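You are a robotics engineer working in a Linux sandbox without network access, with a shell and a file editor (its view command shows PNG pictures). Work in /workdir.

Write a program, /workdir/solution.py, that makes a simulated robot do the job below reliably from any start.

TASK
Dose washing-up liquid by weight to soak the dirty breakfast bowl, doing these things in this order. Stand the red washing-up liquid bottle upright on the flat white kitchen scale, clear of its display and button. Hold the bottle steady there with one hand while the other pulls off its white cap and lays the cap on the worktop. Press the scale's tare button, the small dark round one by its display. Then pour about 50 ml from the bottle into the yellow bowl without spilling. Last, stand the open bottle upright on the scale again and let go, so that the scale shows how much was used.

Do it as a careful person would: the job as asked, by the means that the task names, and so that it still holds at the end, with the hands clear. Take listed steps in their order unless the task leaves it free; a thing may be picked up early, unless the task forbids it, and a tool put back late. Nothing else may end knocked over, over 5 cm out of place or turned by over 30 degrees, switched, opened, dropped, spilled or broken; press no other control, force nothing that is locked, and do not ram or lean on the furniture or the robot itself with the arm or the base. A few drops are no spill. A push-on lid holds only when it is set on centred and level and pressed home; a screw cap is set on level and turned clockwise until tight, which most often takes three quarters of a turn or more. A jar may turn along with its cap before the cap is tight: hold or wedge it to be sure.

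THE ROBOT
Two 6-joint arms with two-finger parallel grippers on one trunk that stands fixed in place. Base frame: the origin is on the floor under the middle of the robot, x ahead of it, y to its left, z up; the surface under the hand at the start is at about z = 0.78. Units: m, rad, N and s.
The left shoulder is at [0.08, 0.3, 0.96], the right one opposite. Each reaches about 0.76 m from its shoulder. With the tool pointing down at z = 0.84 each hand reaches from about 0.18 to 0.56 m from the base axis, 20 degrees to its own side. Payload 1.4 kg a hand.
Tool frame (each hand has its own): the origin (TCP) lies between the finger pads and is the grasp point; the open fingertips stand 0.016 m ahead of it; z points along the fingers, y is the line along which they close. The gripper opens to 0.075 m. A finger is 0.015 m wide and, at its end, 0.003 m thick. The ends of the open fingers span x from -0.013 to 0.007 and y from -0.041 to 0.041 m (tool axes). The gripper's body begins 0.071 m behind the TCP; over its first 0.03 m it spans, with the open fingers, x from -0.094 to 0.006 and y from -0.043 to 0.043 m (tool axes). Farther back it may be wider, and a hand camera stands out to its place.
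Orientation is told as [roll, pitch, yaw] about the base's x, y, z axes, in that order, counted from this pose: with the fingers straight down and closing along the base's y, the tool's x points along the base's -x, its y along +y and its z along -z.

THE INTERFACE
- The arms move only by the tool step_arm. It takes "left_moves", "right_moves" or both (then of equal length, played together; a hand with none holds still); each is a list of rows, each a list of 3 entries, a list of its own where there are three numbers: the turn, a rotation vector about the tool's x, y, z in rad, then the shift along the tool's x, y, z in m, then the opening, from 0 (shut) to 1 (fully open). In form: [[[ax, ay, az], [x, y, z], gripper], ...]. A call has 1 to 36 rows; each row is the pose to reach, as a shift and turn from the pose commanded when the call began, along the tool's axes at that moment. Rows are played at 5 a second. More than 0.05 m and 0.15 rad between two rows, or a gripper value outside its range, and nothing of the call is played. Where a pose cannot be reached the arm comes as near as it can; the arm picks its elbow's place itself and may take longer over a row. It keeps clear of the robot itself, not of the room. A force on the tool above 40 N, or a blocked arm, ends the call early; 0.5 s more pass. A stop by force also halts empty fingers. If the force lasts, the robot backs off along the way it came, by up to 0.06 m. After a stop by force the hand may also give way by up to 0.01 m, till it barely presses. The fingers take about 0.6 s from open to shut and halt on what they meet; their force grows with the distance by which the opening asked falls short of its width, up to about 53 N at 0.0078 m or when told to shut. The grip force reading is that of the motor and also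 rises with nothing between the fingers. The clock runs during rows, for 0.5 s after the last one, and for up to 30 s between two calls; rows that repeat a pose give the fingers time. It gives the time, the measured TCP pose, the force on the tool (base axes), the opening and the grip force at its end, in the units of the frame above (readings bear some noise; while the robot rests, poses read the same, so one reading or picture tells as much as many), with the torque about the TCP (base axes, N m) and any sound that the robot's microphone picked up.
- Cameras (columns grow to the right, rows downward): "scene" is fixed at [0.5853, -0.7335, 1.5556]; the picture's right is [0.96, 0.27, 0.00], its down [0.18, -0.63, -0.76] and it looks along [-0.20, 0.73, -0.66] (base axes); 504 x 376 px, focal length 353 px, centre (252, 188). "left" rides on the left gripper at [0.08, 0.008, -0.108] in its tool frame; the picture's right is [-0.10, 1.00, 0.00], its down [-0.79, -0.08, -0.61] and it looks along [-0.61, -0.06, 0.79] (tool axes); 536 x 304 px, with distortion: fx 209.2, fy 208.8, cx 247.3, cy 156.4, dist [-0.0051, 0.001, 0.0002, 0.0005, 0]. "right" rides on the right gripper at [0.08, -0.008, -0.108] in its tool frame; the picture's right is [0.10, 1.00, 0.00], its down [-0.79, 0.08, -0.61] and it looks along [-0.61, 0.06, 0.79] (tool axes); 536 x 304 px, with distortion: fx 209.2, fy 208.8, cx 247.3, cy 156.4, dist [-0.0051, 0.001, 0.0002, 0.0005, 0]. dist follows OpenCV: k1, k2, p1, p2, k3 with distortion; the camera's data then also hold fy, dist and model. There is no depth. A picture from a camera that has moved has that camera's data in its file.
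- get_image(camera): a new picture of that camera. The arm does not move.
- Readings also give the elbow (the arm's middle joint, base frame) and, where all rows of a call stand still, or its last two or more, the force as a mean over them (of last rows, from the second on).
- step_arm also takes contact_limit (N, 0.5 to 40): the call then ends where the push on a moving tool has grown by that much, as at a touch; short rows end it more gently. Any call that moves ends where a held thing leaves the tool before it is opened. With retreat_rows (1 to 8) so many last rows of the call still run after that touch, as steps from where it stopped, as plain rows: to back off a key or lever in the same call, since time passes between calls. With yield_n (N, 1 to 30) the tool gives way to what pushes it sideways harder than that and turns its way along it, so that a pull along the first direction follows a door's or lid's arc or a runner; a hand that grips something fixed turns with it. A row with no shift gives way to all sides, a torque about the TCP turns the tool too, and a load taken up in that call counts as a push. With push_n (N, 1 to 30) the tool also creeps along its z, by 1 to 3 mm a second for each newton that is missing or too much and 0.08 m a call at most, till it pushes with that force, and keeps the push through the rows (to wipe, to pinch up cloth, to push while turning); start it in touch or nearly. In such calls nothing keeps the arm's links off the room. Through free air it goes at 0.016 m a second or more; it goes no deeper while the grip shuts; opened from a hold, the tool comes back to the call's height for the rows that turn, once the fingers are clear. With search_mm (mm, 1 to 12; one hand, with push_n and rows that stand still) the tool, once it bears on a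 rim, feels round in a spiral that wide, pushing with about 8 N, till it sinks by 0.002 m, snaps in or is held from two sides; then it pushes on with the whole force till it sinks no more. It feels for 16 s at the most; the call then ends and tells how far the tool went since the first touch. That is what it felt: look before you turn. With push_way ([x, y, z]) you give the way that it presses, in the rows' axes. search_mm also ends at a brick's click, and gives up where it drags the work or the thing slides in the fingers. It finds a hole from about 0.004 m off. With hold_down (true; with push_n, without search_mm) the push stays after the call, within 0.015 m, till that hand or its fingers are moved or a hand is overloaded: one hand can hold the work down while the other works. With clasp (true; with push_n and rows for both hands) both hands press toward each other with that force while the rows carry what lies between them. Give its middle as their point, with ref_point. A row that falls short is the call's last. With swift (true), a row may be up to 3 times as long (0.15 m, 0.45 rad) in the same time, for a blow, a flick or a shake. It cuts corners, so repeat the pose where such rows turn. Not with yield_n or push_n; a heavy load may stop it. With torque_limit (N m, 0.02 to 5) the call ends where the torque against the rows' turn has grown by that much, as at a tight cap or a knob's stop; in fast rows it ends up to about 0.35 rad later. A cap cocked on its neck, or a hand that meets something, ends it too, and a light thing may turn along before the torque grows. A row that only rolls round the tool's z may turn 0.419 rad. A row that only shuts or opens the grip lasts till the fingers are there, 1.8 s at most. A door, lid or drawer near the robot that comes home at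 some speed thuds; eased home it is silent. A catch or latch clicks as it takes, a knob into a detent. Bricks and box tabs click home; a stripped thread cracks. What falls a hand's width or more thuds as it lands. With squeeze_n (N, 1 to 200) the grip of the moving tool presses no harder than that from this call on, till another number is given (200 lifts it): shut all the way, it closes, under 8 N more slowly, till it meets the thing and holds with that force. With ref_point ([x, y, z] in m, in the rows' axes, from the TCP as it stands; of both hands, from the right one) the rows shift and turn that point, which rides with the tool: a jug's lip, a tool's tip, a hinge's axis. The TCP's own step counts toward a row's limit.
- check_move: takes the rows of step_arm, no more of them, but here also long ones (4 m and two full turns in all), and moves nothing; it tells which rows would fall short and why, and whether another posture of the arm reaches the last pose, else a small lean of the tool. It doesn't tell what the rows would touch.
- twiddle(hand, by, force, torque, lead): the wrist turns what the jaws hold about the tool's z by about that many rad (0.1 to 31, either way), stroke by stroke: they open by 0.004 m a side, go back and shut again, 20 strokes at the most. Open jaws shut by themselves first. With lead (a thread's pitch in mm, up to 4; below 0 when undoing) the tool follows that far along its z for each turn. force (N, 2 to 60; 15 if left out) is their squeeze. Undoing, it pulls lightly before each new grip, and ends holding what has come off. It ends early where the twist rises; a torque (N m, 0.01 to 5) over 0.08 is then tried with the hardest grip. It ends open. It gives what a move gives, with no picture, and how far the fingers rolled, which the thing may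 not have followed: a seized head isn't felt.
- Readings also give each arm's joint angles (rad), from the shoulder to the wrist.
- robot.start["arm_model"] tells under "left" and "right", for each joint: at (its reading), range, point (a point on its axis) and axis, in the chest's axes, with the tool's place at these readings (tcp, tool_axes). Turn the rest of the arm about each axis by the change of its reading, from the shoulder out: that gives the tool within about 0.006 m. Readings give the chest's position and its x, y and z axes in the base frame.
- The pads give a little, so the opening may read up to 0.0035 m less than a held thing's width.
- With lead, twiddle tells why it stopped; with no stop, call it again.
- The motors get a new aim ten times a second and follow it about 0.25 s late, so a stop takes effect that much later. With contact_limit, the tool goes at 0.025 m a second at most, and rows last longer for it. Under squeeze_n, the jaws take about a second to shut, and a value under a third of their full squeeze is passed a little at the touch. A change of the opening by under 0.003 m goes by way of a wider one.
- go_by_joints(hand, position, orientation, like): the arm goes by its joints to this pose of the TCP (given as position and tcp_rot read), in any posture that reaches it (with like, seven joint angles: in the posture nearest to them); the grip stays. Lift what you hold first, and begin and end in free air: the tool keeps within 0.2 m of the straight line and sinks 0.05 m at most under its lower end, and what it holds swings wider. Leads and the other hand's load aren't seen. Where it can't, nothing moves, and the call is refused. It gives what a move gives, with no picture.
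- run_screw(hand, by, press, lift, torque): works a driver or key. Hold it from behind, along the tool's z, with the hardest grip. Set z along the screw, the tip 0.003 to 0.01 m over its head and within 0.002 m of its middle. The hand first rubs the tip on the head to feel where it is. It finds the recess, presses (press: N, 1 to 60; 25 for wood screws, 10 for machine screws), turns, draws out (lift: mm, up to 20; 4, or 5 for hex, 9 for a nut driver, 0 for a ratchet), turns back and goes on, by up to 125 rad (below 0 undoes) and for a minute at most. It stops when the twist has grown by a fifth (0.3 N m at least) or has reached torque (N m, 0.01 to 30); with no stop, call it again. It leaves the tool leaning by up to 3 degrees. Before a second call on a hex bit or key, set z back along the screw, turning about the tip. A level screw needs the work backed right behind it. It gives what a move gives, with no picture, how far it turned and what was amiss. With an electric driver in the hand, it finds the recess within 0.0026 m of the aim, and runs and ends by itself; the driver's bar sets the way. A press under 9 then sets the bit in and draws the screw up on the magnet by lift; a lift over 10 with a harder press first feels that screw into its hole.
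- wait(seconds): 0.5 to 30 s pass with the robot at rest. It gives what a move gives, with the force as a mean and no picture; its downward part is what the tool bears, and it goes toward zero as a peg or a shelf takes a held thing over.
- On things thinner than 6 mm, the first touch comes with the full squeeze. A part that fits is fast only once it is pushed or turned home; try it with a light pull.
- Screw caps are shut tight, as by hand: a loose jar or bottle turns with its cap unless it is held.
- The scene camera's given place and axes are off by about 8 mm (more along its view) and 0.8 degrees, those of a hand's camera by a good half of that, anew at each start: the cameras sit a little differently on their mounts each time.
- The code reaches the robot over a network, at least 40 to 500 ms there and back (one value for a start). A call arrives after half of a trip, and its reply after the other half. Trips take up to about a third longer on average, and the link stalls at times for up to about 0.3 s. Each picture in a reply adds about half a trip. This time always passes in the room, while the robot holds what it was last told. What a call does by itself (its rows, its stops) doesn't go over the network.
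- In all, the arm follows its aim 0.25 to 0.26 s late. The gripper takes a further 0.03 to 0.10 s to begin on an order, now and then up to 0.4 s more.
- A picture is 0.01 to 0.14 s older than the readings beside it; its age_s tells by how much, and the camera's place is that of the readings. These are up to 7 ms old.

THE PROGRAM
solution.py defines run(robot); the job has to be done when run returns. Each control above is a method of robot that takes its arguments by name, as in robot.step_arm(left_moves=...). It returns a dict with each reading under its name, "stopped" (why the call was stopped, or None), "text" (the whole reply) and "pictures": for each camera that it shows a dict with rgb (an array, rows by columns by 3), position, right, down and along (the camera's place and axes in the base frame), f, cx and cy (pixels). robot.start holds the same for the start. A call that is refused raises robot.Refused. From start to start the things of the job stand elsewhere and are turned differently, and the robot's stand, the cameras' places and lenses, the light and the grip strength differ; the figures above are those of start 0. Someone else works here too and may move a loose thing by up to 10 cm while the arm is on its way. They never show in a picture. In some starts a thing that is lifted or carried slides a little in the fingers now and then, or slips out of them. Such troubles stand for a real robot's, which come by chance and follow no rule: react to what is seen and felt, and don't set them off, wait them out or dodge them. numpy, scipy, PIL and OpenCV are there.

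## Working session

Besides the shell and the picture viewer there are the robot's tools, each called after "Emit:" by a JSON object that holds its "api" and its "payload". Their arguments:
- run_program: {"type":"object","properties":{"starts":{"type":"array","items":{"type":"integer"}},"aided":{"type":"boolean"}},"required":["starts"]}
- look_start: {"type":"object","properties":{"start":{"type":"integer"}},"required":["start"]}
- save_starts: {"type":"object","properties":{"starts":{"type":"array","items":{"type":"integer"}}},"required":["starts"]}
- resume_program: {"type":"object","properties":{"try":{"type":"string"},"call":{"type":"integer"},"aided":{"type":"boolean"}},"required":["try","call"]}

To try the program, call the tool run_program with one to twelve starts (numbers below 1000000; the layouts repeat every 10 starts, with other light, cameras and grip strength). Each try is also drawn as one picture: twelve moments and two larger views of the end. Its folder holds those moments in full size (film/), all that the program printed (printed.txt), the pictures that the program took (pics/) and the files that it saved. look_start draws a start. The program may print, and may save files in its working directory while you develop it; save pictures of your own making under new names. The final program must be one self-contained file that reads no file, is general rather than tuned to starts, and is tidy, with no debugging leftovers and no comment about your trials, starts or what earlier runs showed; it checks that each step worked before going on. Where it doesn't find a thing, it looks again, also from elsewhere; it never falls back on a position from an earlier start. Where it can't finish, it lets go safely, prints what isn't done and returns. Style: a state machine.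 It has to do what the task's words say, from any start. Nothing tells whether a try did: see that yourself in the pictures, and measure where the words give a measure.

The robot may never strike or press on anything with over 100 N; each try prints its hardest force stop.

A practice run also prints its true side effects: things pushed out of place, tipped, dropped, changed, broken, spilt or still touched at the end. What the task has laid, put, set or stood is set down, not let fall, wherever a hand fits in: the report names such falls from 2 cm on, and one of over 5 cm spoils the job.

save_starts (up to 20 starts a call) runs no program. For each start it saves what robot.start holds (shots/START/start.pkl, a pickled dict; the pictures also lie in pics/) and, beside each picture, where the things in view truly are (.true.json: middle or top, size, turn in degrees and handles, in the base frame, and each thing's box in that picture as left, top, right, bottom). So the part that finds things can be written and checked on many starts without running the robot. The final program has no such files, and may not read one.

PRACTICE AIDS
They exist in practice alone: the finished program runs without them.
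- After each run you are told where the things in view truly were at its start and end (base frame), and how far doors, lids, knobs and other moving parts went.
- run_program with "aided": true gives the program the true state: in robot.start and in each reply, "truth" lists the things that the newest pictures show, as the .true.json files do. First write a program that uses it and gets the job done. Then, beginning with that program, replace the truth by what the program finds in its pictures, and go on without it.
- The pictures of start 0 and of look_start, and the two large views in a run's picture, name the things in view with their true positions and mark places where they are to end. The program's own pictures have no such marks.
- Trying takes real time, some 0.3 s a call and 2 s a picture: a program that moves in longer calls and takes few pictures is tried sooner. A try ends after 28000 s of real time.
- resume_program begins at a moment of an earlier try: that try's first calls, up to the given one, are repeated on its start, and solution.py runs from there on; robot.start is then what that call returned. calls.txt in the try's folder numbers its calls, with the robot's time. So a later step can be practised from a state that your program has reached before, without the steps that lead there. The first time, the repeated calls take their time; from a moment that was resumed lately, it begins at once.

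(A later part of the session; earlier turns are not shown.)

Emit:
{"api": "run_program", "payload": {"starts": [4,8,9,22,31,34,36,37,38,39,40,43], "aided": true}}

```text
start 4: the program ran to its end; ended at 288 s after 206 calls; force stops 0; side effects: none; picture: runs/017_start4/film.png
truly, at the start (base frame, m): washing-up liquid bottle middle [0.476, 0.284, 0.885], turned -67.0 degrees; kitchen scale pan top [0.64, 0.028, 0.798], turned 0.0 degrees; kitchen scale tare button middle [0.695, -0.076, 0.799], slid to -0.0 (shut 0.0, open 0.002); breakfast bowl middle [0.436, -0.183, 0.814], turned 100.0 degrees; washing-up liquid cap middle [0.476, 0.284, 0.985], turned -67.0 degrees; apple middle [0.68, -0.27, 0.813], turned -90.0 degrees; lid middle [0.695, -0.51, 0.839], turned -90.0 degrees; food box middle [0.695, -0.51, 0.81], turned -90.0 degrees; top pan unit pan drawer middle [0.679, -0.42, 0.668], slid to 0.0 (shut 0.0, open 0.595); kitchen scale middle [0.64, 0.01, 0.789], turned 0.0 degrees; rice cooker heat dial middle [0.783, -0.45, 0.832], turned to 210.0 degrees (shut 210.0, open 0.0); tea bag middle [0.72, 0.345, 0.791]; saucer middle [0.72, 0.345, 0.79], turned -90.0 degrees
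truly, at the end (base frame, m): washing-up liquid bottle middle [0.657, 0.036, 0.903], turned -79.0 degrees; kitchen scale pan top [0.64, 0.028, 0.798], turned 0.0 degrees; breakfast bowl middle [0.436, -0.183, 0.814], turned 100.0 degrees; washing-up liquid cap middle [0.487, 0.035, 0.789], turned -84.0 degrees
truly, parts that move: kitchen scale tare button slides from 0 (shut) to 2 (open) mm: -0 at the start, -0 to 0.4 on the way, -0 at the end; top pan unit pan drawer slides from 0 (shut) to 595 (open) mm: 0 at the start, 0 to 0 on the way, 0 at the end; rice cooker heat dial turns from 210 (shut) to 0 (open) degrees: 210 at the start, 210 to 210 on the way, 210 at the end; syrup pump slides from 0 (shut) to 14 (open) mm: -0 at the start, -0 to -0 on the way, -0 at the end; top cutlery unit drawer slides from 0 (shut) to 595 (open) mm: 0 at the start, 0 to 0 on the way, 0 at the end; dial turns from 0 (shut) to 355 (open) degrees: 0 at the start, 0 to 0 on the way, 0 at the end
Done: the scale shows that 49 g were used.

start 8: the program ran to its end; ended at 316 s after 200 calls; force stops 0; side effects: none; picture: runs/017_start8/film.png
truly, at the start (base frame, m): washing-up liquid bottle middle [0.444, 0.301, 0.885], turned -97.0 degrees; kitchen scale pan top [0.59, 0.078, 0.798], turned 0.0 degrees; kitchen scale tare button middle [0.645, -0.026, 0.799], slid to -0.0 (shut 0.0, open 0.002); breakfast bowl middle [0.436, -0.174, 0.814], turned 144.0 degrees; apple middle [0.63, -0.22, 0.813], turned -90.0 degrees; lid middle [0.645, -0.46, 0.839], turned -90.0 degrees; food box middle [0.645, -0.46, 0.81], turned -90.0 degrees; washing-up liquid cap middle [0.444, 0.301, 0.985], turned -97.0 degrees; rice cooker heat dial middle [0.733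, -0.4, 0.832], turned to 210.0 degrees (shut 210.0, open 0.0); plastic cup middle [0.64, 0.58, 0.83], turned -90.0 degrees; kitchen scale middle [0.59, 0.06, 0.789], turned 0.0 degrees; teaspoon middle [0.65, 0.505, 0.787], turned 6.0 degrees; top cutlery unit drawer middle [0.629, 0.633, 0.668], slid to 0.0 (shut 0.0, open 0.595); mug middle [0.65, 0.74, 0.827], turned -100.0 degrees
truly, at the end (base frame, m): washing-up liquid bottle middle [0.593, 0.088, 0.903], turned -98.0 degrees; kitchen scale pan top [0.59, 0.078, 0.798], turned 0.0 degrees; breakfast bowl middle [0.436, -0.174, 0.814], turned 144.0 degrees; washing-up liquid cap middle [0.421, 0.046, 0.789], turned -136.0 degrees
truly, parts that move: kitchen scale tare button slides from 0 (shut) to 2 (open) mm: -0 at the start, -0 to 1 on the way, -0 at the end; rice cooker heat dial turns from 210 (shut) to 0 (open) degrees: 210 at the start, 210 to 210 on the way, 210 at the end; top cutlery unit drawer slides from 0 (shut) to 595 (open) mm: 0 at the start, 0 to 0 on the way, 0 at the end; top pan unit pan drawer slides from 0 (shut) to 595 (open) mm: 0 at the start, 0 to 0 on the way, 0 at the end; syrup pump slides from 0 (shut) to 14 (open) mm: -0 at the start, -0 to -0 on the way, -0 at the end; dial turns from 0 (shut) to 355 (open) degrees: 0 at the start, 0 to 0 on the way, 0 at the end; crockery cupboard door turns from 0 (shut) to 90 (open) degrees: 0 at the start, 0 to 0 on the way, 0 at the end
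Done: the scale shows that 50 g were used.

start 9: the program ran to its end; ended at 388 s after 268 calls; force stops 0; side effects: none; picture: runs/017_start9/film.png
truly, at the start (base frame, m): washing-up liquid bottle middle [0.558, 0.229, 0.885], turned 62.0 degrees; kitchen scale pan top [0.64, -0.022, 0.798], turned 0.0 degrees; kitchen scale tare button middle [0.695, -0.126, 0.799], slid to -0.0 (shut 0.0, open 0.002); breakfast bowl middle [0.488, -0.33, 0.814], turned -16.0 degrees; washing-up liquid cap middle [0.558, 0.229, 0.985], turned 62.0 degrees; apple middle [0.68, -0.32, 0.813], turned -90.0 degrees; tea bag middle [0.72, 0.295, 0.791]; saucer middle [0.72, 0.295, 0.79], turned -90.0 degrees; plastic cup middle [0.69, 0.48, 0.83], turned -90.0 degrees; teaspoon middle [0.7, 0.405, 0.787], turned 6.0 degrees; kitchen scale middle [0.64, -0.04, 0.789], turned 0.0 degrees; lid middle [0.695, -0.56, 0.839], turned -90.0 degrees; food box middle [0.695, -0.56, 0.81], turned -90.0 degrees; rice cooker heat dial middle [0.783, -0.5, 0.832], turned to 210.0 degrees (shut 210.0, open 0.0); syrup pump middle [0.801, 0.47, 0.967], slid to -0.0 (shut 0.0, open 0.014)
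truly, at the end (base frame, m): washing-up liquid bottle middle [0.644, -0.022, 0.903], turned 42.0 degrees; kitchen scale pan top [0.64, -0.022, 0.798], turned 0.0 degrees; breakfast bowl middle [0.488, -0.33, 0.814], turned -16.0 degrees; washing-up liquid cap middle [0.465, -0.039, 0.789], turned -4.0 degrees
truly, parts that move: kitchen scale tare button slides from 0 (shut) to 2 (open) mm: -0 at the start, -0 to 1.8 on the way, -0 at the end; rice cooker heat dial turns from 210 (shut) to 0 (open) degrees: 210 at the start, 210 to 210 on the way, 210 at the end; syrup pump slides from 0 (shut) to 14 (open) mm: -0 at the start, -0 to -0 on the way, -0 at the end; top pan unit pan drawer slides from 0 (shut) to 595 (open) mm: 0 at the start, 0 to 0 on the way, 0 at the end; top cutlery unit drawer slides from 0 (shut) to 595 (open) mm: 0 at the start, 0 to 0 on the way, 0 at the end; dial turns from 0 (shut) to 355 (open) degrees: 0 at the start, 0 to 0 on the way, 0 at the end
Done: the scale shows that 49 g were used.

start 22: the program ran to its end; ended at 296 s after 206 calls; force stops 0; side effects: none; picture: runs/017_start22/film.png
truly, at the start (base frame, m): washing-up liquid bottle middle [0.436, 0.319, 0.885], turned 62.0 degrees; kitchen scale pan top [0.59, 0.028, 0.798], turned 0.0 degrees; breakfast bowl middle [0.487, -0.276, 0.814], turned 77.0 degrees; apple middle [0.63, -0.27, 0.813], turned -90.0 degrees; washing-up liquid cap middle [0.436, 0.319, 0.985], turned 62.0 degrees; lid middle [0.645, -0.51, 0.839], turned -90.0 degrees; food box middle [0.645, -0.51, 0.81], turned -90.0 degrees; rice cooker heat dial middle [0.733, -0.45, 0.832], turned to 210.0 degrees (shut 210.0, open 0.0); plastic cup middle [0.64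, 0.53, 0.83], turned -90.0 degrees; kitchen scale middle [0.59, 0.01, 0.789], turned 0.0 degrees; mug middle [0.65, 0.69, 0.827], turned -100.0 degrees; top cutlery unit drawer middle [0.629, 0.583, 0.668], slid to 0.0 (shut 0.0, open 0.595); teaspoon middle [0.65, 0.455, 0.787], turned 6.0 degrees
truly, at the end (base frame, m): washing-up liquid bottle middle [0.609, 0.056, 0.903], turned 45.0 degrees; kitchen scale pan top [0.59, 0.028, 0.798], turned 0.0 degrees; breakfast bowl middle [0.487, -0.276, 0.814], turned 77.0 degrees; washing-up liquid cap middle [0.425, 0.012, 0.789], turned 20.0 degrees
truly, parts that move: rice cooker heat dial turns from 210 (shut) to 0 (open) degrees: 210 at the start, 210 to 210 on the way, 210 at the end; top cutlery unit drawer slides from 0 (shut) to 595 (open) mm: 0 at the start, 0 to 0 on the way, 0 at the end; top pan unit pan drawer slides from 0 (shut) to 595 (open) mm: 0 at the start, 0 to 0 on the way, 0 at the end; syrup pump slides from 0 (shut) to 14 (open) mm: -0 at the start, -0 to -0 on the way, -0 at the end; dial turns from 0 (shut) to 355 (open) degrees: 0 at the start, 0 to 0 on the way, 0 at the end; crockery cupboard door turns from 0 (shut) to 90 (open) degrees: 0 at the start, 0 to 0 on the way, 0 at the end; kitchen scale tare button slides from 0 (shut) to 2 (open) mm: -0 at the start, -0 to 1.4 on the way, -0 at the end
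Done: the scale shows that 52 g were used.

start 31: the program ran to its end; ended at 310 s after 202 calls; force stops 0; side effects: none; picture: runs/017_start31/film.png
truly, at the start (base frame, m): washing-up liquid bottle middle [0.398, 0.266, 0.885], turned 131.0 degrees; kitchen scale pan top [0.54, -0.022, 0.798], turned 0.0 degrees; breakfast bowl middle [0.335, -0.252, 0.814], turned -2.0 degrees; washing-up liquid cap middle [0.398, 0.266, 0.985], turned 131.0 degrees; tea bag middle [0.62, 0.295, 0.791]; saucer middle [0.62, 0.295, 0.79], turned -90.0 degrees; teaspoon middle [0.6, 0.405, 0.787], turned 6.0 degrees; apple middle [0.58, -0.32, 0.813], turned -90.0 degrees; plastic cup middle [0.59, 0.48, 0.83], turned -90.0 degrees; syrup pump middle [0.701, 0.47, 0.967], slid to -0.0 (shut 0.0, open 0.014); chocolate syrup bottle middle [0.715, 0.47, 0.86], turned 0.0 degrees; teapot middle [0.805, 0.31, 0.839], turned -65.0 degrees; teapot lid middle [0.807, 0.307, 0.909], turned -65.0 degrees; kitchen scale middle [0.54, -0.04, 0.789], turned 0.0 degrees; lid middle [0.595, -0.56, 0.839], turned -90.0 degrees; food box middle [0.595, -0.56, 0.81], turned -90.0 degrees
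truly, at the end (base frame, m): washing-up liquid bottle middle [0.551, -0.015, 0.903], turned 121.0 degrees; breakfast bowl middle [0.335, -0.252, 0.814], turned -2.0 degrees; washing-up liquid cap middle [0.39, -0.011, 0.789], turned 85.0 degrees; apple middle [0.58, -0.32, 0.813], turned -90.0 degrees; kitchen scale middle [0.54, -0.04, 0.789], turned 0.0 degrees
truly, parts that move: syrup pump slides from 0 (shut) to 14 (open) mm: -0 at the start, -0 to -0 on the way, -0 at the end; rice cooker heat dial turns from 210 (shut) to 0 (open) degrees: 210 at the start, 210 to 210 on the way, 210 at the end; dial turns from 0 (shut) to 355 (open) degrees: 0 at the start, 0 to 0 on the way, 0 at the end; kitchen scale tare button slides from 0 (shut) to 2 (open) mm: -0 at the start, -0 to 0.8 on the way, -0 at the end; crockery cupboard door turns from 0 (shut) to 90 (open) degrees: 0 at the start, 0 to 0 on the way, 0 at the end
Done: the scale shows that 48 g were used.

start 34: the program ran to its end; ended at 359 s after 253 calls; force stops 0; side effects: none; picture: runs/017_start34/film.png
truly, at the start (base frame, m): washing-up liquid bottle middle [0.476, 0.284, 0.885], turned -67.0 degrees; kitchen scale pan top [0.64, 0.028, 0.798], turned 0.0 degrees; kitchen scale tare button middle [0.695, -0.076, 0.799], slid to -0.0 (shut 0.0, open 0.002); breakfast bowl middle [0.436, -0.183, 0.814], turned 100.0 degrees; washing-up liquid cap middle [0.476, 0.284, 0.985], turned -67.0 degrees; apple middle [0.68, -0.27, 0.813], turned -90.0 degrees; lid middle [0.695, -0.51, 0.839], turned -90.0 degrees; food box middle [0.695, -0.51, 0.81], turned -90.0 degrees; top pan unit pan drawer middle [0.679, -0.42, 0.668], slid to 0.0 (shut 0.0, open 0.595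); kitchen scale middle [0.64, 0.01, 0.789], turned 0.0 degrees; rice cooker heat dial middle [0.783, -0.45, 0.832], turned to 210.0 degrees (shut 210.0, open 0.0); tea bag middle [0.72, 0.345, 0.791]; saucer middle [0.72, 0.345, 0.79], turned -90.0 degrees
truly, at the end (base frame, m): washing-up liquid bottle middle [0.636, 0.027, 0.903], turned -88.0 degrees; kitchen scale pan top [0.64, 0.028, 0.798], turned 0.0 degrees; kitchen scale tare button middle [0.695, -0.076, 0.799], slid to -0.0 (shut 0.0, open 0.002); breakfast bowl middle [0.436, -0.183, 0.814], turned 100.0 degrees; washing-up liquid cap middle [0.485, 0.032, 0.789], turned -66.0 degrees
truly, parts that move: kitchen scale tare button slides from 0 (shut) to 2 (open) mm: -0 at the start, -0 to 1.2 on the way, -0 at the end; top pan unit pan drawer slides from 0 (shut) to 595 (open) mm: 0 at the start, 0 to 0 on the way, 0 at the end; rice cooker heat dial turns from 210 (shut) to 0 (open) degrees: 210 at the start, 210 to 210 on the way, 210 at the end; syrup pump slides from 0 (shut) to 14 (open) mm: -0 at the start, -0 to -0 on the way, -0 at the end; top cutlery unit drawer slides from 0 (shut) to 595 (open) mm: 0 at the start, 0 to 0 on the way, 0 at the end; dial turns from 0 (shut) to 355 (open) degrees: 0 at the start, 0 to 0 on the way, 0 at the end
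Done: the scale shows that 50 g were used.

start 36: the program ran to its end; ended at 336 s after 227 calls; force stops 0; side effects: none; picture: runs/017_start36/film.png
truly, at the start (base frame, m): washing-up liquid bottle middle [0.471, 0.287, 0.885], turned 136.0 degrees; kitchen scale pan top [0.54, 0.028, 0.798], turned 0.0 degrees; kitchen scale tare button middle [0.595, -0.076, 0.799], slid to -0.0 (shut 0.0, open 0.002); breakfast bowl middle [0.448, -0.214, 0.814], turned -6.0 degrees; washing-up liquid cap middle [0.471, 0.287, 0.985], turned 136.0 degrees; apple middle [0.58, -0.27, 0.813], turned -90.0 degrees; lid middle [0.595, -0.51, 0.839], turned -90.0 degrees; food box middle [0.595, -0.51, 0.81], turned -90.0 degrees; rice cooker heat dial middle [0.683, -0.45, 0.832], turned to 210.0 degrees (shut 210.0, open 0.0); tea bag middle [0.62, 0.345, 0.791]; saucer middle [0.62, 0.345, 0.79], turned -90.0 degrees; kitchen scale middle [0.54, 0.01, 0.789], turned 0.0 degrees; teaspoon middle [0.6, 0.455, 0.787], turned 6.0 degrees; plastic cup middle [0.59, 0.53, 0.83], turned -90.0 degrees; rice cooker middle [0.813, -0.45, 0.875], turned -90.0 degrees
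truly, at the end (base frame, m): washing-up liquid bottle middle [0.551, 0.035, 0.903], turned 117.0 degrees; kitchen scale pan top [0.54, 0.028, 0.798], turned 0.0 degrees; kitchen scale tare button middle [0.595, -0.076, 0.799], slid to -0.0 (shut 0.0, open 0.002); breakfast bowl middle [0.448, -0.214, 0.814], turned -6.0 degrees; washing-up liquid cap middle [0.383, 0.009, 0.789], turned 94.0 degrees; apple middle [0.58, -0.27, 0.813], turned -90.0 degrees
truly, parts that move: kitchen scale tare button slides from 0 (shut) to 2 (open) mm: -0 at the start, -0 to 0.9 on the way, -0 at the end; rice cooker heat dial turns from 210 (shut) to 0 (open) degrees: 210 at the start, 210 to 210 on the way, 210 at the end; syrup pump slides from 0 (shut) to 14 (open) mm: -0 at the start, -0 to -0 on the way, -0 at the end; dial turns from 0 (shut) to 355 (open) degrees: 0 at the start, 0 to 0 on the way, 0 at the end; crockery cupboard door turns from 0 (shut) to 90 (open) degrees: 0 at the start, 0 to 0 on the way, 0 at the end
Setback in place: the bottle has slid down in the fingers
Done: the scale shows that 52 g were used.

start 37: the program ran to its end; ended at 353 s after 258 calls; force stops 0; side effects: none; picture: runs/017_start37/film.png
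truly, at the start (base frame, m): washing-up liquid bottle middle [0.403, 0.222, 0.885], turned 36.0 degrees; kitchen scale pan top [0.59, 0.028, 0.798], turned 0.0 degrees; kitchen scale tare button middle [0.645, -0.076, 0.799], slid to -0.0 (shut 0.0, open 0.002); breakfast bowl middle [0.482, -0.293, 0.814], turned -103.0 degrees; washing-up liquid cap middle [0.403, 0.222, 0.985], turned 36.0 degrees; tea bag middle [0.67, 0.345, 0.791]; saucer middle [0.67, 0.345, 0.79], turned -90.0 degrees; apple middle [0.63, -0.27, 0.813], turned -90.0 degrees; teaspoon middle [0.65, 0.455, 0.787], turned 6.0 degrees; plastic cup middle [0.64, 0.53, 0.83], turned -90.0 degrees; kitchen scale middle [0.59, 0.01, 0.789], turned 0.0 degrees; lid middle [0.645, -0.51, 0.839], turned -90.0 degrees; food box middle [0.645, -0.51, 0.81], turned -90.0 degrees; syrup pump middle [0.751, 0.52, 0.967], slid to -0.0 (shut 0.0, open 0.014); chocolate syrup bottle middle [0.765, 0.52, 0.86], turned 0.0 degrees; measuring jug middle [0.83, 0.15, 0.852], turned -60.0 degrees
truly, at the end (base frame, m): washing-up liquid bottle middle [0.599, 0.035, 0.903], turned 33.0 degrees; kitchen scale pan top [0.59, 0.028, 0.798], turned 0.0 degrees; kitchen scale tare button middle [0.645, -0.076, 0.799], slid to -0.0 (shut 0.0, open 0.002); breakfast bowl middle [0.482, -0.293, 0.814], turned -103.0 degrees; washing-up liquid cap middle [0.423, 0.01, 0.789], turned 1.0 degrees
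truly, parts that move: kitchen scale tare button slides from 0 (shut) to 2 (open) mm: -0 at the start, -0 to 1.4 on the way, -0 at the end; syrup pump slides from 0 (shut) to 14 (open) mm: -0 at the start, -0 to -0 on the way, -0 at the end; rice cooker heat dial turns from 210 (shut) to 0 (open) degrees: 210 at the start, 210 to 210 on the way, 210 at the end; top pan unit pan drawer slides from 0 (shut) to 595 (open) mm: 0 at the start, 0 to 0 on the way, 0 at the end; dial turns from 0 (shut) to 355 (open) degrees: 0 at the start, 0 to 0 on the way, 0 at the end; crockery cupboard door turns from 0 (shut) to 90 (open) degrees: 0 at the start, 0 to 0 on the way, 0 at the end
Setback in dose: the bowl cannot be seen under the bottle
Done: the scale shows that 51 g were used.

start 38: the program ran to its end; ended at 404 s after 308 calls; force stops 0; side effects: none; picture: runs/017_start38/film.png
truly, at the start (base frame, m): washing-up liquid bottle middle [0.444, 0.301, 0.885], turned -97.0 degrees; kitchen scale pan top [0.59, 0.078, 0.798], turned 0.0 degrees; kitchen scale tare button middle [0.645, -0.026, 0.799], slid to -0.0 (shut 0.0, open 0.002); breakfast bowl middle [0.436, -0.174, 0.814], turned 144.0 degrees; apple middle [0.63, -0.22, 0.813], turned -90.0 degrees; lid middle [0.645, -0.46, 0.839], turned -90.0 degrees; food box middle [0.645, -0.46, 0.81], turned -90.0 degrees; washing-up liquid cap middle [0.444, 0.301, 0.985], turned -97.0 degrees; rice cooker heat dial middle [0.733, -0.4, 0.832], turned to 210.0 degrees (shut 210.0, open 0.0); plastic cup middle [0.64, 0.58, 0.83], turned -90.0 degrees; kitchen scale middle [0.59, 0.06, 0.789], turned 0.0 degrees; teaspoon middle [0.65, 0.505, 0.787], turned 6.0 degrees; top cutlery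 unit drawer middle [0.629, 0.633, 0.668], slid to 0.0 (shut 0.0, open 0.595); mug middle [0.65, 0.74, 0.827], turned -100.0 degrees
truly, at the end (base frame, m): washing-up liquid bottle middle [0.592, 0.091, 0.903], turned -93.0 degrees; kitchen scale pan top [0.59, 0.078, 0.798], turned 0.0 degrees; breakfast bowl middle [0.436, -0.174, 0.814], turned 144.0 degrees; washing-up liquid cap middle [0.419, 0.055, 0.789], turned -140.0 degrees
truly, parts that move: kitchen scale tare button slides from 0 (shut) to 2 (open) mm: -0 at the start, -0 to 1 on the way, -0 at the end; rice cooker heat dial turns from 210 (shut) to 0 (open) degrees: 210 at the start, 210 to 210 on the way, 210 at the end; top cutlery unit drawer slides from 0 (shut) to 595 (open) mm: 0 at the start, 0 to 0 on the way, 0 at the end; top pan unit pan drawer slides from 0 (shut) to 595 (open) mm: 0 at the start, 0 to 0 on the way, 0 at the end; syrup pump slides from 0 (shut) to 14 (open) mm: -0 at the start, -0 to -0 on the way, -0 at the end; dial turns from 0 (shut) to 355 (open) degrees: 0 at the start, 0 to 0 on the way, 0 at the end; crockery cupboard door turns from 0 (shut) to 90 (open) degrees: 0 at the start, 0 to 0 on the way, 0 at the end
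Setback in uncap: stopped in row 5 (right hand): the arm was blocked; the commanded pose is now the measured one
Setback in uncap: stopped in row 1 (right hand): the arm was blocked; the commanded pose is now the measured one
Setback in tare: the scale does not show zero
Done: the scale shows that 51 g were used.

start 39: the program ran to its end; ended at 394 s after 265 calls; force stops 0; side effects: none; picture: runs/017_start39/film.png
truly, at the start (base frame, m): washing-up liquid bottle middle [0.558, 0.229, 0.885], turned 62.0 degrees; kitchen scale pan top [0.64, -0.022, 0.798], turned 0.0 degrees; kitchen scale tare button middle [0.695, -0.126, 0.799], slid to -0.0 (shut 0.0, open 0.002); breakfast bowl middle [0.488, -0.33, 0.814], turned -16.0 degrees; washing-up liquid cap middle [0.558, 0.229, 0.985], turned 62.0 degrees; apple middle [0.68, -0.32, 0.813], turned -90.0 degrees; tea bag middle [0.72, 0.295, 0.791]; saucer middle [0.72, 0.295, 0.79], turned -90.0 degrees; plastic cup middle [0.69, 0.48, 0.83], turned -90.0 degrees; teaspoon middle [0.7, 0.405, 0.787], turned 6.0 degrees; kitchen scale middle [0.64, -0.04, 0.789], turned 0.0 degrees; lid middle [0.695, -0.56, 0.839], turned -90.0 degrees; food box middle [0.695, -0.56, 0.81], turned -90.0 degrees; rice cooker heat dial middle [0.783, -0.5, 0.832], turned to 210.0 degrees (shut 210.0, open 0.0); syrup pump middle [0.801, 0.47, 0.967], slid to -0.0 (shut 0.0, open 0.014)
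truly, at the end (base frame, m): washing-up liquid bottle middle [0.648, -0.017, 0.903], turned 47.0 degrees; kitchen scale pan top [0.64, -0.022, 0.798], turned 0.0 degrees; breakfast bowl middle [0.488, -0.33, 0.814], turned -16.0 degrees; washing-up liquid cap middle [0.472, -0.042, 0.789], turned 5.0 degrees
truly, parts that move: kitchen scale tare button slides from 0 (shut) to 2 (open) mm: -0 at the start, -0 to 1.1 on the way, -0 at the end; rice cooker heat dial turns from 210 (shut) to 0 (open) degrees: 210 at the start, 210 to 210 on the way, 210 at the end; syrup pump slides from 0 (shut) to 14 (open) mm: -0 at the start, -0 to -0 on the way, -0 at the end; top pan unit pan drawer slides from 0 (shut) to 595 (open) mm: 0 at the start, 0 to 0 on the way, 0 at the end; top cutlery unit drawer slides from 0 (shut) to 595 (open) mm: 0 at the start, 0 to 0 on the way, 0 at the end; dial turns from 0 (shut) to 355 (open) degrees: 0 at the start, 0 to 0 on the way, 0 at the end; crockery cupboard door turns from 0 (shut) to 90 (open) degrees: 0 at the start, 0 to 0 on the way, 0 at the end
Done: the scale shows that 50 g were used.

start 40: the program ran to its end; ended at 294 s after 202 calls; force stops 0; side effects: none; picture: runs/017_start40/film.png
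truly, at the start (base frame, m): washing-up liquid bottle middle [0.498, 0.271, 0.885], turned -137.0 degrees; kitchen scale pan top [0.64, -0.022, 0.798], turned 0.0 degrees; kitchen scale tare button middle [0.695, -0.126, 0.799], slid to -0.0 (shut 0.0, open 0.002); breakfast bowl middle [0.514, -0.326, 0.814], turned -119.0 degrees; washing-up liquid cap middle [0.498, 0.271, 0.985], turned -137.0 degrees; apple middle [0.68, -0.32, 0.813], turned -90.0 degrees; kitchen scale middle [0.64, -0.04, 0.789], turned 0.0 degrees; top pan unit pan drawer middle [0.679, -0.47, 0.668], slid to 0.0 (shut 0.0, open 0.595); lid middle [0.695, -0.56, 0.839], turned -90.0 degrees; food box middle [0.695, -0.56, 0.81], turned -90.0 degrees; tea bag middle [0.72, 0.295, 0.791]; saucer middle [0.72, 0.295, 0.79], turned -90.0 degrees; plastic cup middle [0.69, 0.48, 0.83], turned -90.0 degrees; rice cooker heat dial middle [0.783, -0.5, 0.832], turned to 210.0 degrees (shut 210.0, open 0.0); teaspoon middle [0.7, 0.405, 0.787], turned 6.0 degrees
truly, at the end (base frame, m): washing-up liquid bottle middle [0.646, -0.018, 0.903], turned -163.0 degrees; kitchen scale pan top [0.64, -0.022, 0.798], turned 0.0 degrees; breakfast bowl middle [0.514, -0.326, 0.814], turned -119.0 degrees; washing-up liquid cap middle [0.476, -0.046, 0.789], turned 157.0 degrees
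truly, parts that move: kitchen scale tare button slides from 0 (shut) to 2 (open) mm: -0 at the start, -0 to 1.3 on the way, -0 at the end; top pan unit pan drawer slides from 0 (shut) to 595 (open) mm: 0 at the start, 0 to 0 on the way, 0 at the end; rice cooker heat dial turns from 210 (shut) to 0 (open) degrees: 210 at the start, 210 to 210 on the way, 210 at the end; syrup pump slides from 0 (shut) to 14 (open) mm: -0 at the start, -0 to -0 on the way, -0 at the end; top cutlery unit drawer slides from 0 (shut) to 595 (open) mm: 0 at the start, 0 to 0 on the way, 0 at the end; dial turns from 0 (shut) to 355 (open) degrees: 0 at the start, 0 to 0 on the way, 0 at the end
Done: the scale shows that 47 g were used.

start 43: the program ran to its end; ended at 291 s after 201 calls; force stops 0; side effects: none; picture: runs/017_start43/film.png
truly, at the start (base frame, m): washing-up liquid bottle middle [0.45, 0.284, 0.885], turned -15.0 degrees; kitchen scale pan top [0.54, 0.028, 0.798], turned 0.0 degrees; kitchen scale tare button middle [0.595, -0.076, 0.799], slid to -0.0 (shut 0.0, open 0.002); breakfast bowl middle [0.424, -0.259, 0.814], turned -176.0 degrees; washing-up liquid cap middle [0.45, 0.284, 0.985], turned -15.0 degrees; apple middle [0.58, -0.27, 0.813], turned -90.0 degrees; lid middle [0.595, -0.51, 0.839], turned -90.0 degrees; food box middle [0.595, -0.51, 0.81], turned -90.0 degrees; rice cooker heat dial middle [0.683, -0.45, 0.832], turned to 210.0 degrees (shut 210.0, open 0.0); tea bag middle [0.62, 0.345, 0.791]; saucer middle [0.62, 0.345, 0.79], turned -90.0 degrees; kitchen scale middle [0.54, 0.01, 0.789], turned 0.0 degrees; teaspoon middle [0.6, 0.455, 0.787], turned 6.0 degrees; plastic cup middle [0.59, 0.53, 0.83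], turned -90.0 degrees; rice cooker middle [0.813, -0.45, 0.875], turned -90.0 degrees
truly, at the end (base frame, m): washing-up liquid bottle middle [0.546, 0.033, 0.903], turned -17.0 degrees; kitchen scale pan top [0.54, 0.028, 0.798], turned 0.0 degrees; kitchen scale tare button middle [0.595, -0.076, 0.799], slid to -0.0 (shut 0.0, open 0.002); breakfast bowl middle [0.424, -0.259, 0.814], turned -176.0 degrees; washing-up liquid cap middle [0.39, -0.004, 0.789], turned -50.0 degrees; apple middle [0.58, -0.27, 0.813], turned -90.0 degrees
truly, parts that move: kitchen scale tare button slides from 0 (shut) to 2 (open) mm: -0 at the start, -0 to 1.1 on the way, -0 at the end; rice cooker heat dial turns from 210 (shut) to 0 (open) degrees: 210 at the start, 210 to 210 on the way, 210 at the end; syrup pump slides from 0 (shut) to 14 (open) mm: -0 at the start, -0 to -0 on the way, -0 at the end; dial turns from 0 (shut) to 355 (open) degrees: 0 at the start, 0 to 0 on the way, 0 at the end
Done: the scale shows that 50 g were used.
```

```bash
cd /workdir && ls && ls runs 2>/dev/null | tail -20 && wc -l src/*.py
```

```text
__pycache__
dev
pics
runs
shots
solution.py
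src
start0
016_start22
016_start23
016_start25
016_start4
016_start6
016_start7
016_start8
016_start9
017_start22
017_start31
017_start34
017_start36
017_start37
017_start38
017_start39
017_start4
017_start40
017_start43
017_start8
017_start9
   44 src/a_head.py
  140 src/b_geom.py
  172 src/c_view.py
  355 src/d_find.py
  321 src/e_arm.py
  455 src/f_job.py
 1487 total
```

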